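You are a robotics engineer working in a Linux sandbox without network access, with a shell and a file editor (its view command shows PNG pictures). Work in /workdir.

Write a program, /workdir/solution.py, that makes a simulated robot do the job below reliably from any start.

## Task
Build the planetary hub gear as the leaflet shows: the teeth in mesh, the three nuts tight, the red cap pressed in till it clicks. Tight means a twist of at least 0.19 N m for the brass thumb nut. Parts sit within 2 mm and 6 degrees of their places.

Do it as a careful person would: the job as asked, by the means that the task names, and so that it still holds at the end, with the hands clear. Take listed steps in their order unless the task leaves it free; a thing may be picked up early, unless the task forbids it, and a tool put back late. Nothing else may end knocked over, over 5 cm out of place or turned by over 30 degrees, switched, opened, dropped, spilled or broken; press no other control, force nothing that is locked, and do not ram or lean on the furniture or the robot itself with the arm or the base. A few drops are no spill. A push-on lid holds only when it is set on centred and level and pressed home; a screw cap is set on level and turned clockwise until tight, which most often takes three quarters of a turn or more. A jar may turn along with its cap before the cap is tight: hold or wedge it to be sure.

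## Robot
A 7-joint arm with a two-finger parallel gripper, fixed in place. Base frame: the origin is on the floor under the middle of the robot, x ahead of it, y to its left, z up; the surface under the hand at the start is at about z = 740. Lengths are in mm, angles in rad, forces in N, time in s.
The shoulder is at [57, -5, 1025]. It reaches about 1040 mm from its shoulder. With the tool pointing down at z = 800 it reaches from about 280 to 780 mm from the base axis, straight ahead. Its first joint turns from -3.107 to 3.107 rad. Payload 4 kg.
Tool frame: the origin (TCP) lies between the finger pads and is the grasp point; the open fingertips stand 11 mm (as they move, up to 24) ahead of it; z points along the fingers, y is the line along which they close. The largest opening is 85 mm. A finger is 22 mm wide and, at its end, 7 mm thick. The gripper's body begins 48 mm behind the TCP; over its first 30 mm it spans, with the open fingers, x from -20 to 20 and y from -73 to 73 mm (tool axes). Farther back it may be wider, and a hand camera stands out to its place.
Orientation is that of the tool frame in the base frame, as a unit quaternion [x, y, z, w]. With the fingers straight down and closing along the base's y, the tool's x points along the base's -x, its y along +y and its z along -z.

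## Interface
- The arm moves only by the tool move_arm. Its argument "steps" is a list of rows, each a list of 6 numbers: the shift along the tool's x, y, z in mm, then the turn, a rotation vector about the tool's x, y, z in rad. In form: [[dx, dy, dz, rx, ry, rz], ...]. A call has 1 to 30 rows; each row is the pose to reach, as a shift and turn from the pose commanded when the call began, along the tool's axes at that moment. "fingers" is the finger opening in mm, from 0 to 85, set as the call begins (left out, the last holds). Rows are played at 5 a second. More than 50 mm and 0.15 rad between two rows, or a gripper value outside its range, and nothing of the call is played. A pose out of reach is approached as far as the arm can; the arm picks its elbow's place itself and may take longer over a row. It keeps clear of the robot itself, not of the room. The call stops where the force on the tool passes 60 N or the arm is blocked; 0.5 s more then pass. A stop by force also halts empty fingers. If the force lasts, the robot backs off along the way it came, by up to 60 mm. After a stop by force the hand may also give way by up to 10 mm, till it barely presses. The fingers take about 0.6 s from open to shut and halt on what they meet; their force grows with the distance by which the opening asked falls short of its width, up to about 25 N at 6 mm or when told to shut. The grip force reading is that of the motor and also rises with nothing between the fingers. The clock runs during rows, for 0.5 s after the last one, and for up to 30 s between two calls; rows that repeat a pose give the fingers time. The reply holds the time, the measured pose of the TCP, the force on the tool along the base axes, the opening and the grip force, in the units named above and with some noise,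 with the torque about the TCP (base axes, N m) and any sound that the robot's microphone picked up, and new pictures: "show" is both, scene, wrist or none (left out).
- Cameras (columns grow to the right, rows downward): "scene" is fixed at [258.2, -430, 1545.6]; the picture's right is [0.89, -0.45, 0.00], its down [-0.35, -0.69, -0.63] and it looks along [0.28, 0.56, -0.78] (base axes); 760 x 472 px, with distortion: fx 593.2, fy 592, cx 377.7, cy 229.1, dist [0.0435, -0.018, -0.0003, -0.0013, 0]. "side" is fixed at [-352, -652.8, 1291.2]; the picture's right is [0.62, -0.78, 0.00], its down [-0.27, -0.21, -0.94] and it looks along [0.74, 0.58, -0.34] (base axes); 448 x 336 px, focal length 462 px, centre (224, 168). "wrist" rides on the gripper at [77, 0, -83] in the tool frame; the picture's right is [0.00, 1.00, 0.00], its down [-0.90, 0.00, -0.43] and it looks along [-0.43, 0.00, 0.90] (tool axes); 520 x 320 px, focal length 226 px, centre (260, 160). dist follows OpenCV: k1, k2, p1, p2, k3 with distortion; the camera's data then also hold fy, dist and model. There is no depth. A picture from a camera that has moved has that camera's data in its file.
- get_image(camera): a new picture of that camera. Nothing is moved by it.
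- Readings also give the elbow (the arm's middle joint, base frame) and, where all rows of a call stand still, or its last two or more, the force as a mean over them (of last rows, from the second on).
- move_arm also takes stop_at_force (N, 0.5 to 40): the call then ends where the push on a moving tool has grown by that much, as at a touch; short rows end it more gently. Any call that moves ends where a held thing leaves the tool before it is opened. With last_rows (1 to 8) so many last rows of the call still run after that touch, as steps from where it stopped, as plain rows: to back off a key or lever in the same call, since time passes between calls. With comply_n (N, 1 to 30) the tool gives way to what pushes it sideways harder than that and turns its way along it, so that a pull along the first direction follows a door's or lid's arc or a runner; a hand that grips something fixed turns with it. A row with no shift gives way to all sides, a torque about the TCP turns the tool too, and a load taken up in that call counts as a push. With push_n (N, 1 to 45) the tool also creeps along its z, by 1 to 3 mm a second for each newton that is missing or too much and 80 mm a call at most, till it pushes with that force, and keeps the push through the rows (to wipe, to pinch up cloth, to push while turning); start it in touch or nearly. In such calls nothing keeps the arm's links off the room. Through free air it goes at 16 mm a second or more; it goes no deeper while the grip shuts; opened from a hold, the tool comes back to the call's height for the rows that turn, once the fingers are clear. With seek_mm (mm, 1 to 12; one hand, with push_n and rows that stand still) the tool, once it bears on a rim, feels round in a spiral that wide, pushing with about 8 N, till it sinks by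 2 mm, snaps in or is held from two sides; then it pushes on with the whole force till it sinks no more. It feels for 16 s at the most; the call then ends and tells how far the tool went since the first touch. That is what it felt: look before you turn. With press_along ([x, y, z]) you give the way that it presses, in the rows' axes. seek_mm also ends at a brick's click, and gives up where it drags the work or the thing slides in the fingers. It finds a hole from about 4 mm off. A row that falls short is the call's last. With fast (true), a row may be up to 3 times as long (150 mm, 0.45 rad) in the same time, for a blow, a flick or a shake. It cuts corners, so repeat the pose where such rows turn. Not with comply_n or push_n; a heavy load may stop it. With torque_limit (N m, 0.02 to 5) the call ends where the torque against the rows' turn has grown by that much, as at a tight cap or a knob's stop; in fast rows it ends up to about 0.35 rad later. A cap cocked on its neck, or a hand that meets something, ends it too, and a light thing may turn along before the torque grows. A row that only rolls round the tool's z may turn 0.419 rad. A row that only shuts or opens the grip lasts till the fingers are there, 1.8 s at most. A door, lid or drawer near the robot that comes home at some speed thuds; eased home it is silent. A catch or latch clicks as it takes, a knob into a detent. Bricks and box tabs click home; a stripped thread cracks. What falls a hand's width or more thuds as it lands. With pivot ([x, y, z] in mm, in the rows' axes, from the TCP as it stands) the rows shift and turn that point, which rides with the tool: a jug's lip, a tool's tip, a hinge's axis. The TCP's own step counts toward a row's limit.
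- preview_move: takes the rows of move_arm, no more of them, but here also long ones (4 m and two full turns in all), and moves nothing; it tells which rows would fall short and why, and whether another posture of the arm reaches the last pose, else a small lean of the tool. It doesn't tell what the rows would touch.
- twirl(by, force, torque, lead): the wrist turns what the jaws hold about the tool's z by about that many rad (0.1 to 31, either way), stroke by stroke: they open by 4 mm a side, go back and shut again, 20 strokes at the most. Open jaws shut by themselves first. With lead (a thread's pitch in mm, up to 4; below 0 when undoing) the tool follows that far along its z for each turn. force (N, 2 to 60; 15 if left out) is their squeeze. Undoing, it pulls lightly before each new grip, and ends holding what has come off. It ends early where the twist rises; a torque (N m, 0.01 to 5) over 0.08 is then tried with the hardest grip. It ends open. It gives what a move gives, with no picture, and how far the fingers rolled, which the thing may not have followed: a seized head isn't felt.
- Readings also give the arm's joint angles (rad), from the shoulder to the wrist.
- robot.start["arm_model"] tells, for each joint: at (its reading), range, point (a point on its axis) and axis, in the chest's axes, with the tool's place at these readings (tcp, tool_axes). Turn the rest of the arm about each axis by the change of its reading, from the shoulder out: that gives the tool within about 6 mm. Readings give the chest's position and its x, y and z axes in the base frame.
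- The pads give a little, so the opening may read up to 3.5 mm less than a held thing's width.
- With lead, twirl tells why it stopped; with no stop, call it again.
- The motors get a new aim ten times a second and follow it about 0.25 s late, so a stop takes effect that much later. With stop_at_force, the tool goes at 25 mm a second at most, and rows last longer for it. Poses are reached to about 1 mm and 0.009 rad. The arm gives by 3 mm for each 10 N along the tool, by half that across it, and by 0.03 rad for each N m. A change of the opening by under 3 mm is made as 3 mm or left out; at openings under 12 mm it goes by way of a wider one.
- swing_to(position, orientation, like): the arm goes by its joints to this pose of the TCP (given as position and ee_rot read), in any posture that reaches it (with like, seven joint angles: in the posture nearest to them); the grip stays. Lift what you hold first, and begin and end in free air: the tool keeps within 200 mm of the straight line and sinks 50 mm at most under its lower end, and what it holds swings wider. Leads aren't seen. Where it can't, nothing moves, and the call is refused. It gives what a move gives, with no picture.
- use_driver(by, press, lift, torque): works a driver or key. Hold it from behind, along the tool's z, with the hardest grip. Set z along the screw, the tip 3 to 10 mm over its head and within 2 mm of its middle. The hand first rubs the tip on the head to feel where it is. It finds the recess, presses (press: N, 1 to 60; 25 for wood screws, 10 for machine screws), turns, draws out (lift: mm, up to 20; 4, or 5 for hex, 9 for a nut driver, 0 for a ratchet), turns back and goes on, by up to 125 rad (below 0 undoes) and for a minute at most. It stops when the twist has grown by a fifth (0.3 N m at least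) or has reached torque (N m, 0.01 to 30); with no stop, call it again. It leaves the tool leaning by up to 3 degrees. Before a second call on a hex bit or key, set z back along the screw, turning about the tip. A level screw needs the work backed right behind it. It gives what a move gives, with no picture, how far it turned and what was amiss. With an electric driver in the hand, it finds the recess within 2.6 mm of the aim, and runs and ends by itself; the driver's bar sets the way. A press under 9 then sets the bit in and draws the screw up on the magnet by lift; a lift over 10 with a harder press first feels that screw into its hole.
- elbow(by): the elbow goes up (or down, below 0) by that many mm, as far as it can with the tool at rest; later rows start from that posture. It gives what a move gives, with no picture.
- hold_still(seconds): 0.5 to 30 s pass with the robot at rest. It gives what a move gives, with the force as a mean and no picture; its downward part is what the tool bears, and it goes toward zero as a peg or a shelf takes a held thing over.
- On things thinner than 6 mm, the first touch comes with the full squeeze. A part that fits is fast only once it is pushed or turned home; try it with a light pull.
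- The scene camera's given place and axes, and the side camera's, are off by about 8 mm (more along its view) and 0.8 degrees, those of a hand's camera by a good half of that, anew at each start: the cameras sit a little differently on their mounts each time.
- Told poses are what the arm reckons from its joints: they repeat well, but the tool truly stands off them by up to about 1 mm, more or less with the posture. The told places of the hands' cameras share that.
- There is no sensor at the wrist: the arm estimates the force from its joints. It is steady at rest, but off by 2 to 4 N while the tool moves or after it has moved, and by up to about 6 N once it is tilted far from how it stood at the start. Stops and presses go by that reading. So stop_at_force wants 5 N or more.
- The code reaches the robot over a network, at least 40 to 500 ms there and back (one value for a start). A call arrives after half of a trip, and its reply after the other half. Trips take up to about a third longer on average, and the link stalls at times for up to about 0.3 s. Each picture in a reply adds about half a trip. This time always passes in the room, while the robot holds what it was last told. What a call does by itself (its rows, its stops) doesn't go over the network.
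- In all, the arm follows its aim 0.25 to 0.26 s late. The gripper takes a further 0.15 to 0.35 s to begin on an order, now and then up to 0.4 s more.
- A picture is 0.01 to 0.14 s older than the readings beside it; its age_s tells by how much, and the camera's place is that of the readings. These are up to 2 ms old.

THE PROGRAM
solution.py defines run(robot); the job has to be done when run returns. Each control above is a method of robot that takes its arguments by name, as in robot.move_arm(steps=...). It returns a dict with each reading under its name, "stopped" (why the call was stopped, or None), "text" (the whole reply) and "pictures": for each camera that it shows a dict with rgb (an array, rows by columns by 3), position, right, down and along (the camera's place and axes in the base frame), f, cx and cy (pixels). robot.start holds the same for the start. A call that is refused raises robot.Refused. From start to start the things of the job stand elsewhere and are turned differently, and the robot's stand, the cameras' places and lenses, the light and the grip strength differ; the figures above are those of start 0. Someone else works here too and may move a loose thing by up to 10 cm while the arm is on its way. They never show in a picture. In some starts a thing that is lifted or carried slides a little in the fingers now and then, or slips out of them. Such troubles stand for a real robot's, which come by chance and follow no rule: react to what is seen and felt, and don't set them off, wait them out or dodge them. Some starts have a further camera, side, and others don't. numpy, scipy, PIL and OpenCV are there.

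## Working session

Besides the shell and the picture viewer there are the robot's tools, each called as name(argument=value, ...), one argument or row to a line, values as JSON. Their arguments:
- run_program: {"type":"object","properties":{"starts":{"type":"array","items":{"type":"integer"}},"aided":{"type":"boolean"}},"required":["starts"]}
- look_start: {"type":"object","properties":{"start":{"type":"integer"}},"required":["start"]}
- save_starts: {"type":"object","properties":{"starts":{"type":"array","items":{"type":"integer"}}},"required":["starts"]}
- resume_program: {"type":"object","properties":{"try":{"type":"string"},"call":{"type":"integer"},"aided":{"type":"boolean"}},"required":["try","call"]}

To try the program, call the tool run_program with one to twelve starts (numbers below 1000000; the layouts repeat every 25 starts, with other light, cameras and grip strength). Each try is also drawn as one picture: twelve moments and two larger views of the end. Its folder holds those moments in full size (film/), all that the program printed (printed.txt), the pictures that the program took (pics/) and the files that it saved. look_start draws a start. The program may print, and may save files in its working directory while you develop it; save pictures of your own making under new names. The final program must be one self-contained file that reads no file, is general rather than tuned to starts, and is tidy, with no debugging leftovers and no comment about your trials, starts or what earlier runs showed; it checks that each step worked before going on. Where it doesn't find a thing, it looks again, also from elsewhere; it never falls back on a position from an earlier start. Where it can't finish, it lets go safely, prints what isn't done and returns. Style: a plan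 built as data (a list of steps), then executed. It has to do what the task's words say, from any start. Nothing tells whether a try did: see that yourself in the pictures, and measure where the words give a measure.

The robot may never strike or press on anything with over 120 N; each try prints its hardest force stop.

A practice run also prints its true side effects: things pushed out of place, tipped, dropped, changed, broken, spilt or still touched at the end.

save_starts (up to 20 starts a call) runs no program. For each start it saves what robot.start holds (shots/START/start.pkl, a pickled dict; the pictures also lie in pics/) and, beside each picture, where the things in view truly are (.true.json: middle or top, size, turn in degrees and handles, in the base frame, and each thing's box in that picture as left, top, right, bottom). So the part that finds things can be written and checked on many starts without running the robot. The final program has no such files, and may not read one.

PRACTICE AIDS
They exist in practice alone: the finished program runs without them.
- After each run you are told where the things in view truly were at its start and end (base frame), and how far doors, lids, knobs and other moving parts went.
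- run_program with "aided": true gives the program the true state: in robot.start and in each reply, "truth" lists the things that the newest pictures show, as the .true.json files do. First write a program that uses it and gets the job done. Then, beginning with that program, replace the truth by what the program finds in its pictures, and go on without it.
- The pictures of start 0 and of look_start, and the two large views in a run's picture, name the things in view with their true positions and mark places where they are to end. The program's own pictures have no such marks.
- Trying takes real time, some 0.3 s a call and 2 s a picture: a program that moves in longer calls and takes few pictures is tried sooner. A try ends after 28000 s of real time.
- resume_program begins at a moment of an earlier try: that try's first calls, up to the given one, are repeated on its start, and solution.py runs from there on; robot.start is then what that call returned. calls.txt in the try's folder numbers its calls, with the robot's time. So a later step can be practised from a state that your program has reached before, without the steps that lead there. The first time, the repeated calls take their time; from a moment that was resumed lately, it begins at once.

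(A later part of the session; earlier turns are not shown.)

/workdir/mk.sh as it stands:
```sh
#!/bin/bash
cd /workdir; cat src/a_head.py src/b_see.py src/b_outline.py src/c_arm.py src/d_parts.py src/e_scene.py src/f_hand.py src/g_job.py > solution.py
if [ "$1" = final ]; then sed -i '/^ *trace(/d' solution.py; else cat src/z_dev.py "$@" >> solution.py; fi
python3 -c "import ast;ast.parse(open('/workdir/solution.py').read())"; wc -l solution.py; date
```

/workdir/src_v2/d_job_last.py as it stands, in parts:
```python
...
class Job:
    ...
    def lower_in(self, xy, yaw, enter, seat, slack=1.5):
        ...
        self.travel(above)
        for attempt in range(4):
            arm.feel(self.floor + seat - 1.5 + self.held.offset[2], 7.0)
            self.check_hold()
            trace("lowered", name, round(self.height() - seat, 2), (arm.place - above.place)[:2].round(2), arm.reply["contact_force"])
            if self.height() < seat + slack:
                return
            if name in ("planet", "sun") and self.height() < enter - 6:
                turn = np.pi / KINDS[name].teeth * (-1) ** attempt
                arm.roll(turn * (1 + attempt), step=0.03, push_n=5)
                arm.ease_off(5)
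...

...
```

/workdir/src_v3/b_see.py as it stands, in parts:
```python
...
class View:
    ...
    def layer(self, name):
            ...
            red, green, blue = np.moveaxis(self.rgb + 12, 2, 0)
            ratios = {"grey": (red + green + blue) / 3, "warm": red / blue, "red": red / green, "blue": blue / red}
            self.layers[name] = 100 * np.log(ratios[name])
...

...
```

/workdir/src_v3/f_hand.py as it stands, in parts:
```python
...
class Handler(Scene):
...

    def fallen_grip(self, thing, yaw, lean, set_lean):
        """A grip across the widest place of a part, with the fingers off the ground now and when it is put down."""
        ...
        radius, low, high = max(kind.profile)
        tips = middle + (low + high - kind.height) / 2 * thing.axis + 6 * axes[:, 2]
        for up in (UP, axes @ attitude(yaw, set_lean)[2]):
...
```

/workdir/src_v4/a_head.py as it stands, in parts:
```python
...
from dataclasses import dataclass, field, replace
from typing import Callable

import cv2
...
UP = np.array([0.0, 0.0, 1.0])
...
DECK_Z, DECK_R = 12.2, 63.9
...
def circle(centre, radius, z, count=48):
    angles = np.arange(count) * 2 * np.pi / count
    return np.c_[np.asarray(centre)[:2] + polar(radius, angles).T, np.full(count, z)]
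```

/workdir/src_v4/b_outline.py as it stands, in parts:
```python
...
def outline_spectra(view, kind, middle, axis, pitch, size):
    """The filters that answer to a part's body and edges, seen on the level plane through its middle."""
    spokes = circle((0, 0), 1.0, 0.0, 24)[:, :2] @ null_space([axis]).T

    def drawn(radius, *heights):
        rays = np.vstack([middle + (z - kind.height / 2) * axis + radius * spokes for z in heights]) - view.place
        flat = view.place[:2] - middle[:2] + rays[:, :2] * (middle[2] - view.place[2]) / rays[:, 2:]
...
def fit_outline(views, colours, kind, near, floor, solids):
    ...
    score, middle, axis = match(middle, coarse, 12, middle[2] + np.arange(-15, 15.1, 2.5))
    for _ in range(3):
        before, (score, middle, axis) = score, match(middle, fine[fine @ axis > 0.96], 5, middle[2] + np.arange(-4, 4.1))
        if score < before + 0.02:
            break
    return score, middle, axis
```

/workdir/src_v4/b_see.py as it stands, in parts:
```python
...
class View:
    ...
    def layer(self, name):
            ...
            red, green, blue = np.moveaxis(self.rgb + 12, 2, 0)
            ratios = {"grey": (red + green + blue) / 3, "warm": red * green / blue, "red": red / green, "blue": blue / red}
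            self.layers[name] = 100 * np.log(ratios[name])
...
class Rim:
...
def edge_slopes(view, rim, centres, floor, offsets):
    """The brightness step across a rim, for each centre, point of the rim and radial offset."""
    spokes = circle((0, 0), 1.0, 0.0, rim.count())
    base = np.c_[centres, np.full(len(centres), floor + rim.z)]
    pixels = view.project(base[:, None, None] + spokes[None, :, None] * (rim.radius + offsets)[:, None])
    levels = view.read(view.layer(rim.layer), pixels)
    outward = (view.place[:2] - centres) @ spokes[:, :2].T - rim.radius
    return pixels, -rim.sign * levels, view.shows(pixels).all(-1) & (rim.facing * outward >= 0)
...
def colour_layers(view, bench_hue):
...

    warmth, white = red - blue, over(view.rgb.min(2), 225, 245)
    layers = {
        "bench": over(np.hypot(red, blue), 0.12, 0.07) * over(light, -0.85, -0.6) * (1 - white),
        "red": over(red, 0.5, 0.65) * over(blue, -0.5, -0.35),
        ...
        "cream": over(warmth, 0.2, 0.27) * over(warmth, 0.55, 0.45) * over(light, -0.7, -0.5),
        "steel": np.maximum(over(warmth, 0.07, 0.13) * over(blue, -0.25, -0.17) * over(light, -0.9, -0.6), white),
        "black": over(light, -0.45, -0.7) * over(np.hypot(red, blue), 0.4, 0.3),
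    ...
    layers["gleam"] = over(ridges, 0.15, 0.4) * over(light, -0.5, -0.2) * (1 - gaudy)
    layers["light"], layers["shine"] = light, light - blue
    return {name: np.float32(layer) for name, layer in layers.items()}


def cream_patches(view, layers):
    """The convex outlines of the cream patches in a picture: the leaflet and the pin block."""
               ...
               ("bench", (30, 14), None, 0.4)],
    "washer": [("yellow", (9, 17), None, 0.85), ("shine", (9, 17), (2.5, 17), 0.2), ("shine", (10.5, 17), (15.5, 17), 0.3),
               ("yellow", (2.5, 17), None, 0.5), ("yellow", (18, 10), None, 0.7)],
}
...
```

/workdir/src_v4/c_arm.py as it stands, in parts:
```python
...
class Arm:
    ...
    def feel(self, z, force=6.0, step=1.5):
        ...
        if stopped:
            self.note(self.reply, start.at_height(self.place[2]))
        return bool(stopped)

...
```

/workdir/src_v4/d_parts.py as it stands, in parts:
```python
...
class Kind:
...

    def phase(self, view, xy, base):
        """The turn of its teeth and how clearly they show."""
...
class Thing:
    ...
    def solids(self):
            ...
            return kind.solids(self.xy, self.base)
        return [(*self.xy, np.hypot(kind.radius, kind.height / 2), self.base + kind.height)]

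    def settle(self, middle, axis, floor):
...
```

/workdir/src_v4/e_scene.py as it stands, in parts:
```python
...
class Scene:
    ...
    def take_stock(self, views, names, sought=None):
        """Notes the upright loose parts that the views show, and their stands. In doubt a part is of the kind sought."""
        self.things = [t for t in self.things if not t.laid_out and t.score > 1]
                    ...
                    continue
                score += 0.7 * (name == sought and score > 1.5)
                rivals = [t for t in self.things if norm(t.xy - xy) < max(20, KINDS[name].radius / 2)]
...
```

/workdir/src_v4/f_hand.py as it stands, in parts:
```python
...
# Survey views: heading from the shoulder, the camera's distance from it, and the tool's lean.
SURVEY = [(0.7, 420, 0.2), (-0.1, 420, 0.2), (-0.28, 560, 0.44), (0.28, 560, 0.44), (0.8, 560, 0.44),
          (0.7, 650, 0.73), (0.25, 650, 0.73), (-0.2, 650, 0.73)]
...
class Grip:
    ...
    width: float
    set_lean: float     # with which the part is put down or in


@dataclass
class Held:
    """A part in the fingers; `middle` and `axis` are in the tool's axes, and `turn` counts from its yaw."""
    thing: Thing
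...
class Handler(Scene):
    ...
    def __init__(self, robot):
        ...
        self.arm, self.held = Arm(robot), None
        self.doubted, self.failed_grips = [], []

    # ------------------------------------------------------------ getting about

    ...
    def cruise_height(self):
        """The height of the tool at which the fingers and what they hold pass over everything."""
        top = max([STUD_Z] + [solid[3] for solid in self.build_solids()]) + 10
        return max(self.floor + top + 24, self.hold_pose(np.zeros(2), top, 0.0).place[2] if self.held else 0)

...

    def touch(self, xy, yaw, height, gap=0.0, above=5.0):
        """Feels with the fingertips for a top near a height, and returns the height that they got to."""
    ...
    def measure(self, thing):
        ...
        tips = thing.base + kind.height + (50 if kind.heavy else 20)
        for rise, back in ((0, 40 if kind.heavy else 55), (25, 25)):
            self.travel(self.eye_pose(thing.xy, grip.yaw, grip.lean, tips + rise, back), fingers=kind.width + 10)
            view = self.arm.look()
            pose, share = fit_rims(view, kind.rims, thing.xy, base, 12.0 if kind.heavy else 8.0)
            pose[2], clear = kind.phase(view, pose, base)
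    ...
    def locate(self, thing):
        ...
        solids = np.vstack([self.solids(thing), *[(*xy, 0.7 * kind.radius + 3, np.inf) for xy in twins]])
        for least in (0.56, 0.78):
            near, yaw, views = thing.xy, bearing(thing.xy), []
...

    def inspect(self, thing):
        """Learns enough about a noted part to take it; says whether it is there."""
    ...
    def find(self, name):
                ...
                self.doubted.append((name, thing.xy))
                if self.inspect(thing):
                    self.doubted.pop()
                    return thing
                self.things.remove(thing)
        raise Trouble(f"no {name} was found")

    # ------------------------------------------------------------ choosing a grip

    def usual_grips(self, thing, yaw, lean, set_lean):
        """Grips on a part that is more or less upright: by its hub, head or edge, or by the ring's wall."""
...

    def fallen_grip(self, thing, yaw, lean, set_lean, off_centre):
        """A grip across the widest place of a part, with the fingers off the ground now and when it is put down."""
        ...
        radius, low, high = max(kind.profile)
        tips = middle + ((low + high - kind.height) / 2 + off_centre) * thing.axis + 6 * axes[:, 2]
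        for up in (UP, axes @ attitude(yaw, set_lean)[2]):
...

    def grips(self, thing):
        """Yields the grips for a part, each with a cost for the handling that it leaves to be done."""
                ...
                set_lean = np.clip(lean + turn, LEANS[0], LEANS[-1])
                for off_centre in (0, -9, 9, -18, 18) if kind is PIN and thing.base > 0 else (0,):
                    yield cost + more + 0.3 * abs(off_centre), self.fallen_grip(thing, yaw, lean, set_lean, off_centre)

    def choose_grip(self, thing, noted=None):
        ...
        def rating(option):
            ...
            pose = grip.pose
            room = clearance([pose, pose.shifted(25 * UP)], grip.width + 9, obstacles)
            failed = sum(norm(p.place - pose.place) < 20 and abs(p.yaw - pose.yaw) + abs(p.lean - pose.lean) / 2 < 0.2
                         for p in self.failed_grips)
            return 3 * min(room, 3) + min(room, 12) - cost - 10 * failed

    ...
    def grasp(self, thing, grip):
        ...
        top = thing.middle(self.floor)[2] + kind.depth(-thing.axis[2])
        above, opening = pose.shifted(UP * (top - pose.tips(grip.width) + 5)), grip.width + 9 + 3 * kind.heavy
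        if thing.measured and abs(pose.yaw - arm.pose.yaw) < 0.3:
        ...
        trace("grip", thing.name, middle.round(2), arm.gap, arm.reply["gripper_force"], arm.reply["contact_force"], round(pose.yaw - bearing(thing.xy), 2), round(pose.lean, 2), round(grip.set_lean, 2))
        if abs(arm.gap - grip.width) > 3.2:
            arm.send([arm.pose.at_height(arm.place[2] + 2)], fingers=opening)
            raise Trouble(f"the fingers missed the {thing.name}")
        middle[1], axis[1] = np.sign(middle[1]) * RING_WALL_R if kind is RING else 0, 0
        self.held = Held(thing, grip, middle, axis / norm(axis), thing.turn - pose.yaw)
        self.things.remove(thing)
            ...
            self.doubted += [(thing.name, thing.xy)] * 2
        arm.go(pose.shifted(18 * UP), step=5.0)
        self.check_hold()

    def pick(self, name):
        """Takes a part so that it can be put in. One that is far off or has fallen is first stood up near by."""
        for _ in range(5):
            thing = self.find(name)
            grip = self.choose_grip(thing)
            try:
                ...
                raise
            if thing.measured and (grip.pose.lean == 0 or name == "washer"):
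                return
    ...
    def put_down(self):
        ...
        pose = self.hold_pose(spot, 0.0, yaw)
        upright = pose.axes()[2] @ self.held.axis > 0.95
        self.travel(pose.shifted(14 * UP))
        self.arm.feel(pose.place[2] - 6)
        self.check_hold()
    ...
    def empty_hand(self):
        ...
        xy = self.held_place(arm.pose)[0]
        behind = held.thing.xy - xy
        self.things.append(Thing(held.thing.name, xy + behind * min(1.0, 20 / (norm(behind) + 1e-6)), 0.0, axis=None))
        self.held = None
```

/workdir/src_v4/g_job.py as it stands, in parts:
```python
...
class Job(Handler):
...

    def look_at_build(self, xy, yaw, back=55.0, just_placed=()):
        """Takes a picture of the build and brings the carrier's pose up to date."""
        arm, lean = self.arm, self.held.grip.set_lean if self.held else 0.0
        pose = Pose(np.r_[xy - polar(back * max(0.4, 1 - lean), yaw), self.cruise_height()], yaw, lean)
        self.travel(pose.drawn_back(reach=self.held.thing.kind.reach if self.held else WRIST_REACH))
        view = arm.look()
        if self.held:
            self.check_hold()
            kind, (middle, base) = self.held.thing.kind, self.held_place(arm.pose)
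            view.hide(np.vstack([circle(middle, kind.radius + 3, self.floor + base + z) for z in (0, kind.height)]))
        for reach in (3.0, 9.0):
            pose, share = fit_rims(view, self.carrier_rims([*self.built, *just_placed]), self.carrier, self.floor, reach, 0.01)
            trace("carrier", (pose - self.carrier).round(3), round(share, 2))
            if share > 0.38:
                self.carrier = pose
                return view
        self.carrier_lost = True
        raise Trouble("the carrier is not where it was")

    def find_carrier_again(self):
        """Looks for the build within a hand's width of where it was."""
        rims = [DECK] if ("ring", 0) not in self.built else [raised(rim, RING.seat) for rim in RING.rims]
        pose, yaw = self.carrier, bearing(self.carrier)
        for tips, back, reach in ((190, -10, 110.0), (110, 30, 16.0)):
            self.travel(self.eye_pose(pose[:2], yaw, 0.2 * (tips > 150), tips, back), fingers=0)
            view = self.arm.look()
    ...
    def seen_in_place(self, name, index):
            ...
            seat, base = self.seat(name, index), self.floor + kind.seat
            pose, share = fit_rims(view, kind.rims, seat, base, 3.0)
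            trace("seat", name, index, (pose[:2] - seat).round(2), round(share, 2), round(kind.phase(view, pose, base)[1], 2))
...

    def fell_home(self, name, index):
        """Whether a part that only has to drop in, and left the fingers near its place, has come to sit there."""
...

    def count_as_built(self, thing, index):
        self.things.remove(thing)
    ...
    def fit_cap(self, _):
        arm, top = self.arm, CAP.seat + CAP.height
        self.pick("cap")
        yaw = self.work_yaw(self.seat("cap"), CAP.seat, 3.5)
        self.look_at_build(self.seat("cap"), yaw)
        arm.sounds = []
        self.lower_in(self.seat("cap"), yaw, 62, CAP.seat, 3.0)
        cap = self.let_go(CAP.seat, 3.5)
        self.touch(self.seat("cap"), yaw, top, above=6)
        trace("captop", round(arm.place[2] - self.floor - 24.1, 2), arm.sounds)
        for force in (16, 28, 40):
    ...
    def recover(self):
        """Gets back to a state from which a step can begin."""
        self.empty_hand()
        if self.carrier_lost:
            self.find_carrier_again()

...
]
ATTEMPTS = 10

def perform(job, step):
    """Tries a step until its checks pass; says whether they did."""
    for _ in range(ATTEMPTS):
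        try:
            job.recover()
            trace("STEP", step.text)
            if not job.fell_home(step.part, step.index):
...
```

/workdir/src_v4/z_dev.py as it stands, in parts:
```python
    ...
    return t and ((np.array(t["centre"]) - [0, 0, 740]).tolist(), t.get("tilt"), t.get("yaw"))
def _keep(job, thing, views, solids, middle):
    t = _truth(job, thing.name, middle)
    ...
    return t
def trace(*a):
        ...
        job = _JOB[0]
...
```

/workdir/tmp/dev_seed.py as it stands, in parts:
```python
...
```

```bash
cd /workdir; python3 - <<'P'
def sub(f,a,b,n=1):
    s=open(f).read(); assert s.count(a)>=1,(f,a); assert n==0 or s.count(a)==n,(f,a,s.count(a)); open(f,'w').write(s.replace(a,b))
# ---- seeing
f='src/b_see.py'
sub(f,'"warm": red * green / blue','"warm": red / blue')
sub(f,'''    warmth, white = red - blue, over(view.rgb.min(2), 225, 245)
''','''    warmth, white = red - blue, over(view.rgb.min(2), 225, 245)
    glare = np.maximum(white, over(light, 0.25, 0.38))
''')
sub(f,'''over(light, -0.9, -0.6), white),''','''over(light, -0.9, -0.6), glare),''')
sub(f,'''    layers["light"], layers["shine"] = light, light - blue
''','''    layers["light"], layers["shine"], layers["bronze"] = light, light - blue, np.maximum(layers["yellow"], glare)
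''')
sub(f,'''"washer": [("yellow", (9, 17), None, 0.85), ("shine", (9, 17), (2.5, 17), 0.2), ("shine", (10.5, 17), (15.5, 17), 0.3),''',
 '''"washer": [("bronze", (9, 17), None, 0.85), ("shine", (9, 17), (2.5, 17), 0.12), ("shine", (10.5, 17), (15.5, 17), 0.2),''')
sub(f,'''def cream_patches(''','''def changes(view, before, z):
    """Where a picture differs from an earlier one from nearly the same place, from 0 to 1."""
    pixels = np.dstack(np.meshgrid(*map(np.arange, view.open.shape[::-1])))
    same = before.project(np.dstack([view.on_plane(pixels, z), np.full(view.open.shape, z)]))
    now, then = (np.log(cv2.GaussianBlur(rgb, (0, 0), 0.8) + 10)
                 for rgb in (view.rgb, cv2.remap(before.rgb, np.float32(same), None, cv2.INTER_LINEAR)))
    then += np.median(now - then)
    step = np.maximum(now - cv2.dilate(then, np.ones((3, 3))), cv2.erode(then, np.ones((3, 3))) - now).max(2)
    return cv2.morphologyEx(np.clip((step - 0.05) / 0.1, 0, 1), cv2.MORPH_CLOSE, np.ones((5, 5)))


def cream_patches(''')
# ---- arm
f='src/c_arm.py'
sub(f,'''            self.note(self.reply, start.at_height(self.place[2]))
        return bool(stopped)''','''            self.note(self.reply, start.at_height(self.place[2]))
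        return "force" in (stopped or "")''')
# ---- parts
f='src/d_parts.py'
sub(f,'''    def phase(self, view, xy, base):''','''    def fit(self, view, xy, base, reach):
        """Its pose near a place, and the share of its rims that agrees. A washer may glare white."""
        glaring = [[replace(rim, layer="grey") for rim in self.rims]] if self is WASHER else []
        return max((fit_rims(view, rims, xy, base, reach) for rims in [self.rims, *glaring]), key=lambda fit: fit[1])

    def phase(self, view, xy, base):''')
sub(f,'''        return [(*self.xy, np.hypot(kind.radius, kind.height / 2), self.base + kind.height)]
''','''        return [(*self.xy, np.hypot(kind.radius, kind.height / 2), self.base + max(kind.height, min(2 * kind.radius, 40)))]

    def surface(self, floor):
        """Points all over its mantle."""
        kind = self.kind
        return self.middle(floor) + np.vstack([(z - kind.height / 2) * self.axis + radius * spokes(self.axis, 48)
                                               for radius, low, high in kind.profile for z in np.linspace(low, high, 15)])
''')
f='src/a_head.py'
sub(f,'''    return np.c_[np.asarray(centre)[:2] + polar(radius, angles).T, np.full(count, z)]
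''','''    return np.c_[np.asarray(centre)[:2] + polar(radius, angles).T, np.full(count, z)]


def spokes(axis, count):
    """Unit vectors round an axis."""
    return circle((0, 0), 1.0, 0.0, count)[:, :2] @ null_space([axis]).T
''')
f='src/b_outline.py'
sub(f,'''    spokes = circle((0, 0), 1.0, 0.0, 24)[:, :2] @ null_space([axis]).T
''','''    rim = spokes(axis, 24)
''')
sub(f,'radius * spokes for z','radius * rim for z')
f='src/b_see.py'
sub(f,'''    spokes = circle((0, 0), 1.0, 0.0, rim.count())''','''    rays = circle((0, 0), 1.0, 0.0, rim.count())''')
sub(f,'+ spokes[None, :, None] *','+ rays[None, :, None] *')
sub(f,'@ spokes[:, :2].T','@ rays[:, :2].T')
# ---- handler
f='src/f_hand.py'
sub(f,'''    set_lean: float     # with which the part is put down or in
''','''    set_lean: float     # with which the part is put down or in
    rough: bool = False     # the part may turn in it

    def opening(self):
        return self.width + (5 if self.rough else 9)
''')
sub(f,'''        self.doubted, self.failed_grips = [], []
''','''        self.doubted, self.failed_grips = [], []
        self.build_pictures = {}        # poses and views, by the number of parts built
''')
sub(f,'''        top = max([STUD_Z] + [solid[3] for solid in self.build_solids()]) + 10
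''','''        top = self.solids()[:, 3].max(initial=self.floor + STUD_Z) - self.floor + 10
''')
sub(f,'''    def touch(self, xy''','''    def look_round(self, xy, tips):
        """Three poses from which a place can be seen, from left to right."""
        yaw = bearing(xy)
        for lean in LEANS[2:]:
            aim = xy - polar(130 * lean ** 2, yaw)
            if Pose(np.r_[aim, self.floor + 100], yaw, lean).stretch() < 700:
                break
        return [self.eye_pose(aim + polar(aside, yaw + np.pi / 2), yaw, lean, tips, back) for aside, back in ((80, 40), (0, 10), (-80, 40))]

    def picture_from(self, pose):
        self.travel(pose, fingers=0)
        return self.arm.look()

    def touch(self, xy''')
sub(f,'''pose, share = fit_rims(view, kind.rims, thing.xy, base, 12.0 if kind.heavy else 8.0)''','''pose, share = kind.fit(view, thing.xy, base, 12.0 if kind.heavy else 8.0)''')
a=open(f).read(); i=a.index('        for least in (0.56, 0.78):'); j=a.index('    def inspect(')
a=a[:i]+'''        earlier = self.build_pictures.get(len(self.built))
        if earlier and norm(thing.xy - self.carrier[:2]) < 2 * CARRIER.radius:
            views = [self.picture_from(pose) for pose, _ in earlier]
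            colours = [changes(view, before, self.floor + 25) for view, (_, before) in zip(views, earlier)]
            score, middle, axis = fit_outline(views, colours, kind, self.carrier[:2], self.floor, solids)
            trace("CHANGED", thing.name, round(score, 2), (middle - self.floor * UP).round(1), axis.round(2), _keep(self, thing, views, solids, middle, [b for _, b in earlier]))
            if score > 0.7 and norm(middle[:2] - self.carrier[:2]) < DECK_R:
                thing.settle(middle, axis, self.floor)
                return True
        for least in (0.56, 0.78):
            near, views = thing.xy, [self.picture_from(pose) for pose in self.look_round(thing.xy, 48 + kind.radius)]
            colours = [colour_layers(view, self.hue)[kind.colour] for view in views]
            score, middle, axis = fit_outline(views, colours, kind, near, self.floor, solids)
            trace("LOCATE", thing.name, round(score, 2), near.round(), (middle - self.floor * UP).round(1), axis.round(2), _keep(self, thing, views, solids, middle))
            if score < least:
                return False
            thing.settle(middle, axis, self.floor)
            if score > 0.85 and norm(thing.xy - near) < 25:
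                break
        return True

'''+a[j:]
open(f,'w').write(a)
sub(f,'''                if self.inspect(thing):
                    self.doubted.pop()
                    return thing
                self.things.remove(thing)
''','''                try:
                    if self.inspect(thing):
                        self.doubted.pop()
                        return thing
                except Trouble as trouble:
                    print(f"While looking for a {name}: {trouble}")
                    self.lift(20)
                self.things.remove(thing)
''')
sub(f,'''    def fallen_grip(self, thing, yaw, lean, set_lean, off_centre):''','''    def fallen_grip(self, thing, yaw, lean, set_lean):''')
sub(f,'''((low + high - kind.height) / 2 + off_centre) * thing.axis''','''(low + high - kind.height) / 2 * thing.axis''')
sub(f,'''                for off_centre in (0, -9, 9, -18, 18) if kind is PIN and thing.base > 0 else (0,):
                    yield cost + more + 0.3 * abs(off_centre), self.fallen_grip(thing, yaw, lean, set_lean, off_centre)
''','''                yield cost + more, self.fallen_grip(thing, yaw, lean, set_lean)
        if not thing.measured and not kind.flat:
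            yield from self.rough_grips(thing, yaws[1])
''')
sub(f,'''    def grips(self, thing):''','''    def rough_grips(self, thing, along):
        """Yields upright grips on whatever of a part stands out between facing sides, to get it out of a tight place."""
        points = thing.surface(self.floor)
        for yaw in along + np.pi / 12 * np.arange(-15, 16):
            axes = attitude(yaw)
            local = (points - np.r_[thing.xy, points[:, 2].max()]) @ axes
            for depth, aside in product((6, 9, 14, 20, 26), (0, -7, 7, -14, 14, -21, 21)):
                between = local[(abs(local[:, 0] - aside) < FINGER_HALF_WIDTH - 2) & (local[:, 2] < depth - 2)]
                if len(between) < 20 or depth > local[:, 2].max() - 0.5:
                    continue
                low, high = between[:, 1].min(), between[:, 1].max()
                left, right = (between[abs(between[:, 1] - side) < 0.4].mean(0) for side in (low, high))
                below = local[(abs(local[:, 0] - aside) < FINGER_HALF_WIDTH + 1) & (local[:, 2] < depth + 1), 1]
                skew = norm((left - right)[::2]) / (high - low + 1e-6)
                if skew < 0.35 and np.ptp(below) < high - low + 1.5 and high - low > 8:
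                    place = np.r_[thing.xy, points[:, 2].max()] + axes @ [aside, (low + high) / 2, depth - tip_length(high - low)]
                    cost = 35 + abs(yaw - bearing(thing.xy)) + 20 * skew + 0.2 * abs(aside) + 20 / depth
                    yield cost, Grip(Pose(place, yaw), high - low, 0.0, rough=True)

    def grips(self, thing):''')
sub(f,'''room = clearance([pose, pose.shifted(25 * UP)], grip.width + 9, obstacles)''','''room = clearance([pose, pose.shifted(25 * UP)], grip.opening(), obstacles)''')
sub(f,'''            return 3 * min(room, 3) + min(room, 12) - cost - 10 * failed''','''            return 6 * min(room, 0) + 3 * min(room, 3) + min(room, 12) - cost - 10 * failed''')
sub(f,'''grip.width + 9 + 3 * kind.heavy''','''grip.opening() + 3 * kind.heavy''')
sub(f,'''        if abs(arm.gap - grip.width) > 3.2:
''','''        if grip.rough and arm.gap > 4:
            grip.width = arm.gap
        if abs(arm.gap - grip.width) > 3.2:
''')
sub(f,'''        middle[1], axis[1] = np.sign(middle[1]) * RING_WALL_R if kind is RING else 0, 0
''','''        if not grip.rough:
            middle[1], axis[1] = np.sign(middle[1]) * RING_WALL_R if kind is RING else 0, 0
''')
sub(f,'''        arm.go(pose.shifted(18 * UP), step=5.0)
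        self.check_hold()

''','''        self.lift(pose.place[2] + 18 - arm.pose.place[2])
        self.check_hold()

    def lift(self, by):
        """Raises the hand gently. A held part that does not come along is let go."""
        arm = self.arm
        if arm.feel(arm.pose.place[2] + by, 15.0 + np.clip(arm.reply["contact_force"][2], 0, 25), 5.0) and self.held:
            raise Trouble(f"the {self.let_go(self.held_place(arm.pose)[1]).name} does not come free")

''')
sub(f,'''        for _ in range(5):
            thing = self.find(name)
''','''        if KINDS[name].colour == "gleam" and len(self.built) not in self.build_pictures:
            # Steel that has fallen on steel shows only as a change.
            self.build_pictures[len(self.built)] = [(p, self.picture_from(p)) for p in self.look_round(self.carrier[:2], 80)]
        for _ in range(5):
            thing = self.find(name)
''')
sub(f,'''            if thing.measured and (grip.pose.lean == 0 or name == "washer"):''','''            if name == "washer" or (thing.measured and grip.pose.lean == 0):''')
sub(f,'''        upright = pose.axes()[2] @ self.held.axis > 0.95
        self.travel(pose.shifted(14 * UP))
''','''        upright = pose.axes()[2] @ self.held.axis > 0.95 and not self.held.grip.rough
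        self.travel(pose.shifted((30 if self.held.grip.rough else 14) * UP))
''')
sub(f,'''        behind = held.thing.xy - xy
        self.things.append(Thing(held.thing.name, xy + behind * min(1.0, 20 / (norm(behind) + 1e-6)), 0.0, axis=None))
''','''        xy += (held.thing.xy - xy) * min(1.0, 20 / (norm(held.thing.xy - xy) + 1e-6))
        under = [top - self.floor for *place, radius, top in self.solids() if norm(xy - place) < radius + 30]
        self.things.append(Thing(held.thing.name, xy, max(under, default=0.0), axis=None))
''')
sub('src/a_head.py','from typing import Callable\n','from itertools import product\nfrom typing import Callable\n')
# ---- job
f='src/g_job.py'
a=open(f).read(); i=a.index('    def look_at_build('); j=a.index('    def find_carrier_again(')
a=a[:i]+'''    def look_at_build(self, xy, yaw, back=55.0, just_placed=()):
        """Takes a picture of the build and brings the carrier's pose up to date.

        A part that has just left the fingers may hide the carrier; otherwise the carrier has to show.
        """
        arm, lean = self.arm, self.held.grip.set_lean if self.held else 0.0
        pose = Pose(np.r_[xy - polar(back * max(0.4, 1 - lean), yaw), self.cruise_height()], yaw, lean)
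        self.travel(pose.drawn_back(reach=self.held.thing.kind.reach if self.held else WRIST_REACH))
        view = arm.look()
        if self.held:
            self.check_hold()
            kind, (middle, base) = self.held.thing.kind, self.held_place(arm.pose)
            view.hide(np.vstack([circle(middle, kind.radius + 3, self.floor + base + z) for z in (0, kind.height)]))
        for reach in (3.0, 9.0):
            pose, share = fit_rims(view, self.carrier_rims([*self.built, *just_placed]), self.carrier, self.floor, reach, 0.01)
            trace("carrier", (pose - self.carrier).round(3), round(share, 2))
            if share > 0.38:
                self.carrier = pose
                return view
        if just_placed:
            return view
        self.carrier_lost = True
        raise Trouble("the carrier is not where it was")

'''+a[j:]
open(f,'w').write(a)
sub(f,'''        self.carrier = pose

    def draw_carrier_in''','''        self.carrier, self.build_pictures = pose, {}

    def draw_carrier_in''')
sub(f,'''pose, share = fit_rims(view, kind.rims, seat, base, 3.0)''','''pose, share = kind.fit(view, seat, base, 3.0)''')
a=open(f).read(); i=a.index('    def fell_home('); j=a.index('    def count_as_built(')
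a=a[:i]+'''    def left_near(self, name, index):
        """The part, if any, that left the fingers near its place."""
        return next((t for t in self.things if t.name == name and t.axis is None and norm(t.xy - self.seat(name, index)) < 60), None)

    def fell_home(self, name, index):
        """Whether a part that only has to drop in has come to sit in its place."""
        thing = name not in ("carrier", "nut", "cap") and self.left_near(name, index)
        return thing and self.in_place(thing, index)

'''+a[j:]
open(f,'w').write(a)
sub(f,'''        arm, top = self.arm, CAP.seat + CAP.height
        self.pick("cap")
        yaw = self.work_yaw(self.seat("cap"), CAP.seat, 3.5)
        self.look_at_build(self.seat("cap"), yaw)
        arm.sounds = []
        self.lower_in(self.seat("cap"), yaw, 62, CAP.seat, 3.0)
        cap = self.let_go(CAP.seat, 3.5)
        self.touch(self.seat("cap"), yaw, top, above=6)
''','''        arm, top, cap = self.arm, CAP.seat + CAP.height, self.left_near("cap", 0)
        if not cap or not self.seen_in_place("cap", 0):
            self.pick("cap")
            yaw = self.work_yaw(self.seat("cap"), CAP.seat, 3.5)
            self.look_at_build(self.seat("cap"), yaw)
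            arm.sounds = []
            self.lower_in(self.seat("cap"), yaw, 62, CAP.seat, 3.0)
            cap = self.let_go(CAP.seat, 3.5)
        self.touch(self.seat("cap"), arm.pose.yaw, top, above=6)
''')
sub(f,'''        """Gets back to a state from which a step can begin."""
        self.empty_hand()
''','''        """Gets back to a state from which a step can begin."""
        self.lift(20)
        self.empty_hand()
''')
sub(f,'''        for _ in range(3):
            try:
                self.empty_hand()
                arm.stay(fingers=max(arm.gap, 20))
''','''        for attempt in range(4):
            try:
                if attempt == 2 and self.held:
                    arm.feel(self.hold_pose(np.zeros(2), 0.0, 0.0).place[2], step=4.0)
                    self.let_go(0.0)
                self.lift(20)
                self.empty_hand()
                arm.stay(fingers=max(arm.gap, 20))
''')
sub(f,'''    for _ in range(ATTEMPTS):
        try:
            job.recover()
''','''    for attempt in range(ATTEMPTS):
        try:
            if attempt:
                job.recover()
''')
sub(f,'ATTEMPTS = 10','ATTEMPTS = 16')
f='src/z_dev.py'
sub(f,'def _keep(job, thing, views, solids, middle):','def _keep(job, thing, views, solids, middle, before=()):')
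sub(f,'''                      views=[dict(rgb=np.uint8(v.rgb), open=v.open, place=v.place, axes=v.axes, focal=v.focal, centre=v.centre) for v in views]))''','''                      carrier=job.carrier, views=_plain(views), before=_plain(before)))''')
sub(f,'def _keep(','def _plain(views): return [dict(rgb=np.uint8(v.rgb), open=v.open, place=v.place, axes=v.axes, focal=v.focal, centre=v.centre) for v in views]\ndef _keep(')
sub(f,'if k not in ("arm", "held")}','if k not in ("arm", "held", "build_pictures")}')
P
./mk.sh; PYTHONPATH=$PYTHONPATH:tmp python3 tmp/sv.py | cut -c1-170
```

```text
1916 solution.py
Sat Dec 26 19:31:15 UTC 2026
019_start1 n15 MISS [] false ['sun1.2', 'nut2.4', 'cap2.0', 'sun1.3', 'sun1.2'] low cover1.6
015_start10 n15 MISS ['sun@652,-133'] false ['nut1.9', 'cap2.0', 'sun1.2', 'sun1.1', 'washer2.2'] low cover1.6
016_start11 n15 MISS [] false ['cap2.0', 'sun1.3', 'sun1.2', 'nut2.4'] low cover1.6
015_start13 n15 MISS [] false ['pin1.6', 'nut2.0', 'cap2.0'] low cover1.6
015_start16 n15 MISS [] false ['pin1.3', 'sun1.3', 'nut2.1', 'cap2.0'] low cover1.6
019_start18 n15 MISS [] false ['cap2.0', 'nut2.3'] low cover1.6
016_start2 n15 MISS [] false ['sun1.4', 'cap2.0'] low cover1.6
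019_start3 n15 MISS ['sun@687,-112'] false ['cap2.0', 'pin1.3', 'sun1.3', 'nut2.3', 'nut2.2'] low cover1.6
019_start6 n15 MISS [] false ['sun1.3', 'cap2.0', 'nut2.3'] low cover1.6
015_start7 n15 MISS [] false ['cap2.0', 'nut2.5'] low cover1.6
019_start0 n15 MISS [] false ['sun1.2', 'sun1.2', 'cap2.0', 'sun1.1', 'nut2.6'] low cover1.6
019_start12 n15 MISS [] false ['cap2.0', 'nut2.5', 'sun1.2'] low cover1.6
017_start14 n15 MISS [] false ['nut2.4', 'cap2.0'] low cover1.6
019_start15 n15 MISS [] false ['nut1.9', 'cap2.0', 'sun1.2', 'sun1.2'] low cover1.6
019_start17 n15 MISS [] false ['sun1.3', 'sun1.2', 'sun1.1', 'nut2.8', 'cap2.0'] low cover1.6
019_start19 n15 MISS [] false ['sun1.3', 'sun1.2', 'nut2.2', 'cap2.0'] low cover1.6
019_start4 n15 MISS ['planet@334,81'] false ['cap2.0', 'sun1.2', 'sun1.2', 'nut2.4'] low cover1.6
017_start5 n15 MISS [] false ['sun1.2', 'cap2.0'] low washer1.5
019_start8 n15 MISS [] false ['cap2.0', 'sun1.2', 'nut2.0'] low cover1.6
019_start9 n15 MISS [] false ['sun1.3', 'sun1.2', 'nut2.1', 'cap2.0'] low cover1.6
020_start25 n15 MISS [] false ['cap2.0', 'sun1.1', 'sun1.3', 'nut2.7'] low cover1.6
020_start26 n15 MISS [] false ['nut2.1', 'cap2.0', 'sun1.3', 'sun1.2'] low cover1.6
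020_start27 n15 MISS [] false ['sun1.2', 'cap2.0', 'pin1.7'] low cover1.6
020_start29 n15 MISS ['ring@645,515', 'planet@334,81'] false ['cap2.0', 'ring2.1', 'washer2.3', 'sun1.2', 'nut2.4'] low cover1.6
020_start30 n15 MISS [] false ['sun1.3', 'nut2.4', 'cap2.0'] low cover1.6
020_start33 n15 MISS ['pin@406,408'] false ['pin1.6', 'cap2.0', 'sun1.2', 'nut2.1'] low cover1.6
020_start34 n15 MISS [] false ['sun1.2', 'nut2.0', 'cap2.0'] low cover1.6
020_start37 n15 MISS [] false ['cap2.0', 'nut2.5', 'sun1.2', 'sun1.2'] low cover1.6
020_start39 n15 MISS [] false ['cap2.0', 'sun1.2', 'nut2.7'] low cover1.6
020_start40 n15 MISS [] false ['nut2.3', 'cap2.0', 'sun1.3', 'sun1.2'] low cover1.6
020_start43 n15 MISS [] false ['cap2.0', 'nut2.4'] low cover1.6
020_start44 n15 MISS [] false ['sun1.2', 'sun1.2', 'nut2.1', 'cap2.0', 'washer1.3'] low cover1.6
```

```bash
cd /workdir; cat > tmp/sv3.py <<'P'
from sv import *
def two(run):
    views,floor,T,car=survey_of(run)
    sc=Scene(); sc.floor=floor; sc.carrier=car; sc.map_bench(views); sc.take_stock(views,[k for k in KINDS if k!='carrier'])
    out=[]
    for t in sc.things:
        n,xy=min(T,key=lambda a:norm(a[1]-t.xy)); d=norm(xy-t.xy)
        if (n==t.name and 5<d<40) or (n!=t.name and (d<12 and t.score>1.4 or t.name=='washer')) or (t.name=='washer' and d>5): out.append(f"{t.name}{t.score:.1f}@{t.xy.round()} near {n} {d:.0f}")
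    return run+' '+'; '.join(out) if out else ''
if __name__=='__main__':
    runs={}
    for f in sorted(glob.glob(sys.argv[1] if len(sys.argv)>1 else 'runs/0[12]*/trace.txt')):
        r=f.split('/')[1]
        if r>='015' and ' calib ' in open(f).read(): runs[r.split('_')[1]]=r
    with Pool(2) as p:
        for l in p.imap(two,runs.values()):
            if l: print(l,flush=True)
P
PYTHONPATH=$PYTHONPATH:tmp python3 tmp/sv3.py
```

```text
019_start1 ring2.2@[712. 421.] near ring 10
015_start10 washer2.0@[ 516. -103.] near washer 9; ring2.0@[681. 432.] near ring 6; washer2.2@[ 647. -139.] near sun 8
016_start11 ring2.1@[711. 417.] near ring 7
015_start13 ring2.0@[788. 444.] near ring 5
015_start16 ring2.0@[450. 439.] near ring 12
019_start18 ring2.0@[659. 440.] near ring 10
016_start2 ring2.1@[729. 346.] near ring 11
019_start3 ring2.0@[655. 404.] near ring 8; nut2.2@[ 686. -115.] near sun 3
019_start6 ring2.1@[671. 358.] near ring 6
015_start7 ring2.0@[726. 514.] near ring 6
019_start0 ring2.2@[690. 252.] near ring 10
019_start12 washer2.4@[507. 175.] near washer 6; ring2.2@[712. 416.] near ring 9
017_start14 ring2.1@[691. 386.] near ring 7
019_start15 ring2.0@[681. 441.] near ring 7
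019_start17 ring2.1@[706. 382.] near ring 12
019_start19 ring2.0@[707. 360.] near ring 9
019_start4 ring2.1@[645. 502.] near ring 13
017_start5 ring2.1@[642. 289.] near ring 8
019_start8 ring2.0@[670. 429.] near ring 7
019_start9 ring2.0@[708. 344.] near ring 9
020_start25 ring2.2@[690. 252.] near ring 10
020_start26 ring2.1@[712. 421.] near ring 9
020_start27 ring2.1@[731. 346.] near ring 9
020_start29 ring2.1@[645. 501.] near ring 14; washer2.3@[511.  75.] near washer 21
020_start30 ring2.2@[640. 289.] near ring 8
020_start33 pin1.6@[393. 399.] near pin 15; pin1.6@[422. 366.] near pin 9; ring2.0@[670. 431.] near ring 7
020_start34 ring2.0@[714. 336.] near ring 6
020_start37 ring2.1@[713. 414.] near ring 8
020_start39 ring2.1@[694. 377.] near ring 9
020_start40 ring2.0@[680. 439.] near ring 8
020_start43 ring2.1@[651. 451.] near ring 6
020_start44 pin2.0@[534. 183.] near pin 8; pin2.0@[542. 227.] near pin 7; pin2.0@[549. 270.] near pin 7; washer1.3@[ 499. -112.] near washer 21; ring2.0@[707. 360.] near ring 8
```

```bash
cd /workdir; cat > tmp/ed.py <<'P'
def sub(f,a,b,n=1):
    f=f if '/' in f else [g for g in __import__('glob').glob('src/*.py') if g.split('/')[1].startswith(f)][0]
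    s=open(f).read(); assert s.count(a)>=1,(f,a); assert n==0 or s.count(a)==n,(f,a,s.count(a)); open(f,'w').write(s.replace(a,b))
def between(f,a,b,new):
    f=f if '/' in f else [g for g in __import__('glob').glob('src/*.py') if g.split('/')[1].startswith(f)][0]
    s=open(f).read(); i=s.index(a); j=s.index(b,i) if b else len(s); open(f,'w').write(s[:i]+new+s[j:])
P
python3 - <<'P'
import sys; sys.path.insert(0,'tmp')
from ed import *
sub('b_see','(2.5, 17), 0.12), ("shine", (10.5, 17), (15.5, 17), 0.2),','(2.5, 17), 0.17), ("shine", (10.5, 17), (15.5, 17), 0.26),')
sub('b_see','("yellow", (18, 10), None, 0.7)','("yellow", (21, 10), None, 0.7)')
sub('e_','score += 0.7 * (name == sought and score > 1.5)','score += 0.7 * (name in (sought, "sun") and score > 1.5)')
sub('e_','In doubt a part is of the kind sought.','In doubt a part is the one sought or the sun.')
sub('f_','''        for rise, back in ((0, 40 if kind.heavy else 55), (25, 25)):''','''        for rise, back, reach in ((0, 40 if kind.heavy else 55, 8.0), (25, 25, 16.0)):''')
sub('f_','''kind.fit(view, thing.xy, base, 12.0 if kind.heavy else 8.0)''','''kind.fit(view, thing.xy, base, reach + 8 * kind.heavy)''')
P
./mk.sh; PYTHONPATH=$PYTHONPATH:tmp python3 tmp/sv3.py | sed 's/ring[^;]*near ring [0-9]*//' | awk 'NF>1'; PYTHONPATH=$PYTHONPATH:tmp python3 tmp/sv.py | grep -v "MISS \[\]" | cut -c1-170
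```

```text
1916 solution.py
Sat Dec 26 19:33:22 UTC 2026
015_start10 washer1.7@[ 518. -104.] near washer 6; 
020_start33 pin1.6@[393. 399.] near pin 15; pin1.6@[422. 366.] near pin 9; 
020_start44 pin2.0@[534. 183.] near pin 8; pin2.0@[542. 227.] near pin 7; pin2.0@[549. 270.] near pin 7; 
019_start4 n15 MISS ['planet@334,81'] false ['cap2.0', 'sun1.2', 'sun1.2', 'nut2.4'] low cover1.6
020_start29 n15 MISS ['ring@645,515', 'planet@334,81'] false ['cap2.0', 'ring2.1', 'sun1.2', 'nut2.4'] low cover1.6
020_start33 n15 MISS ['pin@406,408'] false ['pin1.6', 'cap2.0', 'sun1.2', 'nut2.1'] low washer1.4
```

```bash
cd /workdir; cat > tmp/cov.py <<'P'
from sv import *
import matplotlib
P
cat > tmp/cov.py <<'P'
from sv import *
import json
pts=[]
for s in range(20):
    for f in glob.glob(f'shots/{s}/**/*.true.json',recursive=True):
        T=json.load(open(f)); T=T if isinstance(T,list) else T.get('things',T)
        pts+=[t['centre'][:2] for t in T if 'centre' in t and any(t['name'].endswith(n) for n in S._NAMES.values())]
pts=np.array(pts)
views,floor,T,car=survey_of('020_start29')
cnt=sum(v.from_above([cv2.erode(v.open,np.ones((25,25)),borderValue=0)*1.0],floor+20,XS,YS)[0]*(norm(CELLS-v.place[:2])<420) for v in views)
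im=np.dstack([np.clip(cnt*60,0,255)]*3); im[cnt<0.5]=(90,0,0)
im=cv2.resize(im,None,fx=4,fy=4,interpolation=cv2.INTER_NEAREST)
for x,y in pts: cv2.circle(im,(int((y-YS[0])/5*4),int((x-XS[0])/5*4)),3,(0,255,0),-1)
grid([im[::-1,::-1]],1,'tmp/a.png')
P
PYTHONPATH=$PYTHONPATH:tmp python3 tmp/cov.py
```

```text
(no output)
```

View /workdir/tmp/a.png

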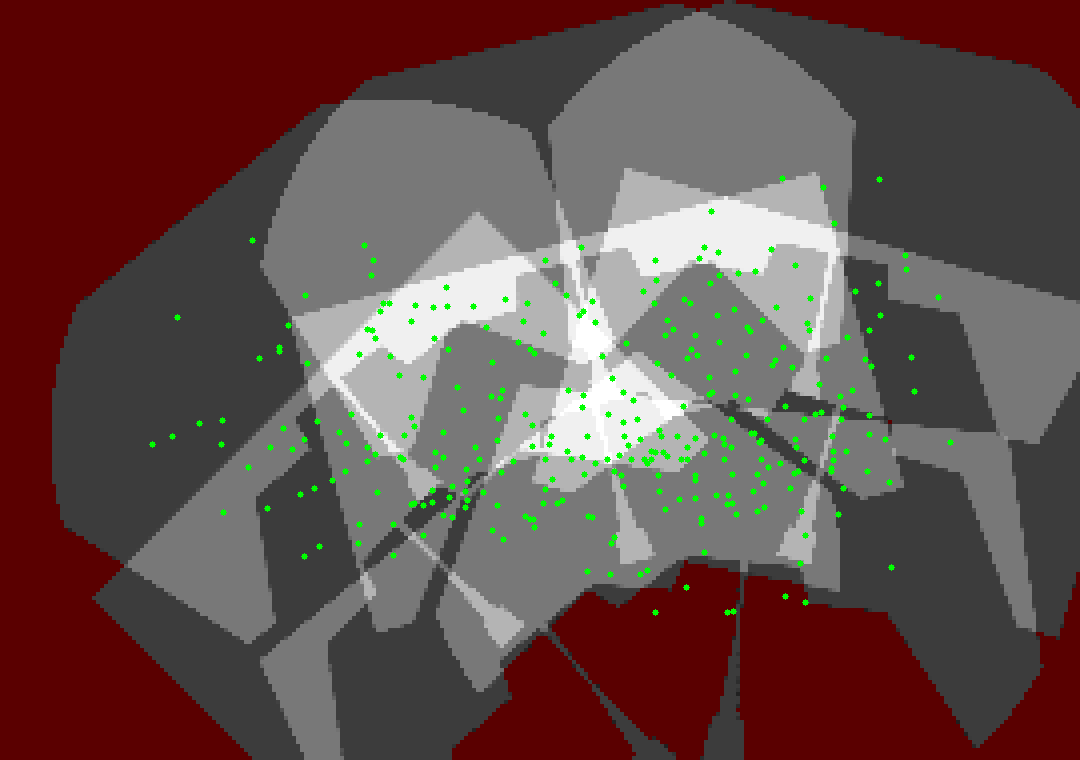

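```bash
cd /workdir; python3 - <<'P'
import sys; sys.path.insert(0,'tmp')
from ed import *
sub('f_','SURVEY = [(0.7, 420, 0.2), (-0.1, 420, 0.2),','SURVEY = [(0.7, 420, 0.2), (0.2, 400, 0.0), (-0.1, 420, 0.2),')
sub('tmp/sv.py',"][:8]\n","][:8 if run<'021' else 9]\n")
P
cat > tmp/g1.py <<'P'
from meas import *
import time
def job_at(run,call):
    C=calls(run); st=pickle.loads(pickle.load(open(f'runs/{run}/states.pkl','rb'))[call])
    class R: start=C[call][2]
    job=Job(R); job.arm.mount=st.pop('mount'); st.pop('left')
    st["things"]=[Thing(**t) for t in st["things"]]; st["failed_grips"]=[Pose(**p) for p in st["failed_grips"]]
    job.__dict__.update(st); return job
def show(job,name,mid,axis):
    job.things=[t for t in job.things if t.axis is not None and not(t.name==name and not t.laid_out)]; job.failed_grips=[]
    t=Thing(name,np.array(mid[:2]),0,axis=None); t.settle(np.array(mid)+[0,0,job.floor],np.array(axis)/norm(axis),job.floor); job.things.append(t)
    for k in range(4):
        t0=time.time(); g=job.choose_grip(t); p=g.pose
        room=clearance([p,p.shifted(25*UP)],g.opening(),job.obstacles(t,t.base))
        print(name,'rough',g.rough,'w',round(g.width,1),'off',(p.place-t.middle(job.floor)).round(1),'tips',round(p.tips(g.width)-job.floor,1),'yaw',round(p.yaw,2),'lean',p.lean,'room',round(room,1),'cpu',round(time.time()-t0,2))
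        job.failed_grips.append(p)
if __name__=='__main__':
    show(job_at('020_start44',69),'pin',[619.2,173.2,4],[-.13,.99,0])
    j=job_at('020_start30',188); show(j,'planet',[600,132,44],[.8,-.4,.44])
    j=job_at('020_start44',69); c=j.carrier
    show(j,'pin',[*(c[:2]+polar(20,c[2])),20],[*polar(1,c[2]+1.2),0])
    show(j,'pin',[*(c[:2]+polar(75,2.5)),5],[*polar(1,2.5+1.57),0])
P
./mk.sh; PYTHONPATH=$PYTHONPATH:tmp python3 tmp/g1.py
```

```text
1916 solution.py
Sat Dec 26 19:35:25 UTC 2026
pin rough True w 45.1 off [-6.9  0.9 17.6] tips 1.0 yaw -0.13 lean 0.0 room 8.2 cpu 0.08
pin rough True w 45.1 off [-6.9  0.9 17.6] tips 1.0 yaw -0.13 lean 0.0 room 8.2 cpu 0.08
pin rough True w 44.0 off [-6.9 -0.9 20.8] tips 4.0 yaw 0.13 lean 0.0 room 1.6 cpu 0.08
pin rough True w 10.0 off [-2.7 20.8 20.1] tips 1.0 yaw 1.7 lean 0.0 room 1.8 cpu 0.08
planet rough False w 40.6 off [-0.2  0.1 16.6] tips 38.3 yaw -0.46 lean 0.0 room 2.5 cpu 0.13
planet rough False w 40.6 off [ 3.5 -1.7 13.4] tips 32.5 yaw 2.68 lean 0.44999999999999996 room 1.2 cpu 0.13
planet rough False w 40.6 off [-0.2  0.1 16.6] tips 38.3 yaw -0.46 lean 0.0 room 2.5 cpu 0.12
planet rough False w 40.6 off [ 3.  -2.2 15.7] tips 35.3 yaw -0.54 lean -0.25 room -0.5 cpu 0.13
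pin rough True w 9.7 off [-3.   6.3 23.1] tips 19.0 yaw -1.13 lean 0.0 room 0.1 cpu 0.08
pin rough True w 9.7 off [-3.   6.3 23.1] tips 19.0 yaw 2.01 lean 0.0 room 0.1 cpu 0.08
pin rough True w 9.7 off [-3.   6.3 23.1] tips 19.0 yaw -1.13 lean 0.0 room 0.1 cpu 0.08
pin rough True w 9.7 off [-3.   6.3 23.1] tips 19.0 yaw 2.01 lean 0.0 room 0.1 cpu 0.08
pin rough True w 44.0 off [-5.6  4.2 17.8] tips 1.0 yaw -0.64 lean 0.0 room 5.4 cpu 0.07
pin rough True w 44.0 off [-5.6  4.2 17.8] tips 1.0 yaw 2.5 lean 0.0 room 5.4 cpu 0.07
pin rough True w 44.0 off [-5.6  4.2 17.8] tips 1.0 yaw -0.64 lean 0.0 room 5.4 cpu 0.08
pin rough True w 44.0 off [-5.6  4.2 17.8] tips 1.0 yaw 2.5 lean 0.0 room 5.4 cpu 0.08
```

```bash
cd /workdir; cat > tmp/dev_short.py <<'P'

PLAN[:] = [s for s in PLAN if not s.text.startswith("tighten")]
ATTEMPTS = 12
P
echo '_SEED, _MAXDROPS, _TOSS = 21, 5, 0.15; _RATE.update(ring=0.2, pin=0.25, washer=0.15, planet=0.3, sun=0.5, cover=0.3, nut=0.35, cap=0.6)' > tmp/dev_seed.py; ./mk.sh && python3 tmp/mock.py 0 13 | tail -5; ./mk.sh tmp/dev_inject.py tmp/dev_short.py tmp/dev_seed.py
```

```text
1916 solution.py
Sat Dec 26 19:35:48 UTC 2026
[706] TROUBLE the nut does not take on its thread
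[739] TROUBLE the nut does not take on its thread
[772] TROUBLE the nut does not take on its thread
[805] TROUBLE the nut does not take on its thread
[838] TROUBLE the nut does not take on its thread
1949 solution.py
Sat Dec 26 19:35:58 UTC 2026
```

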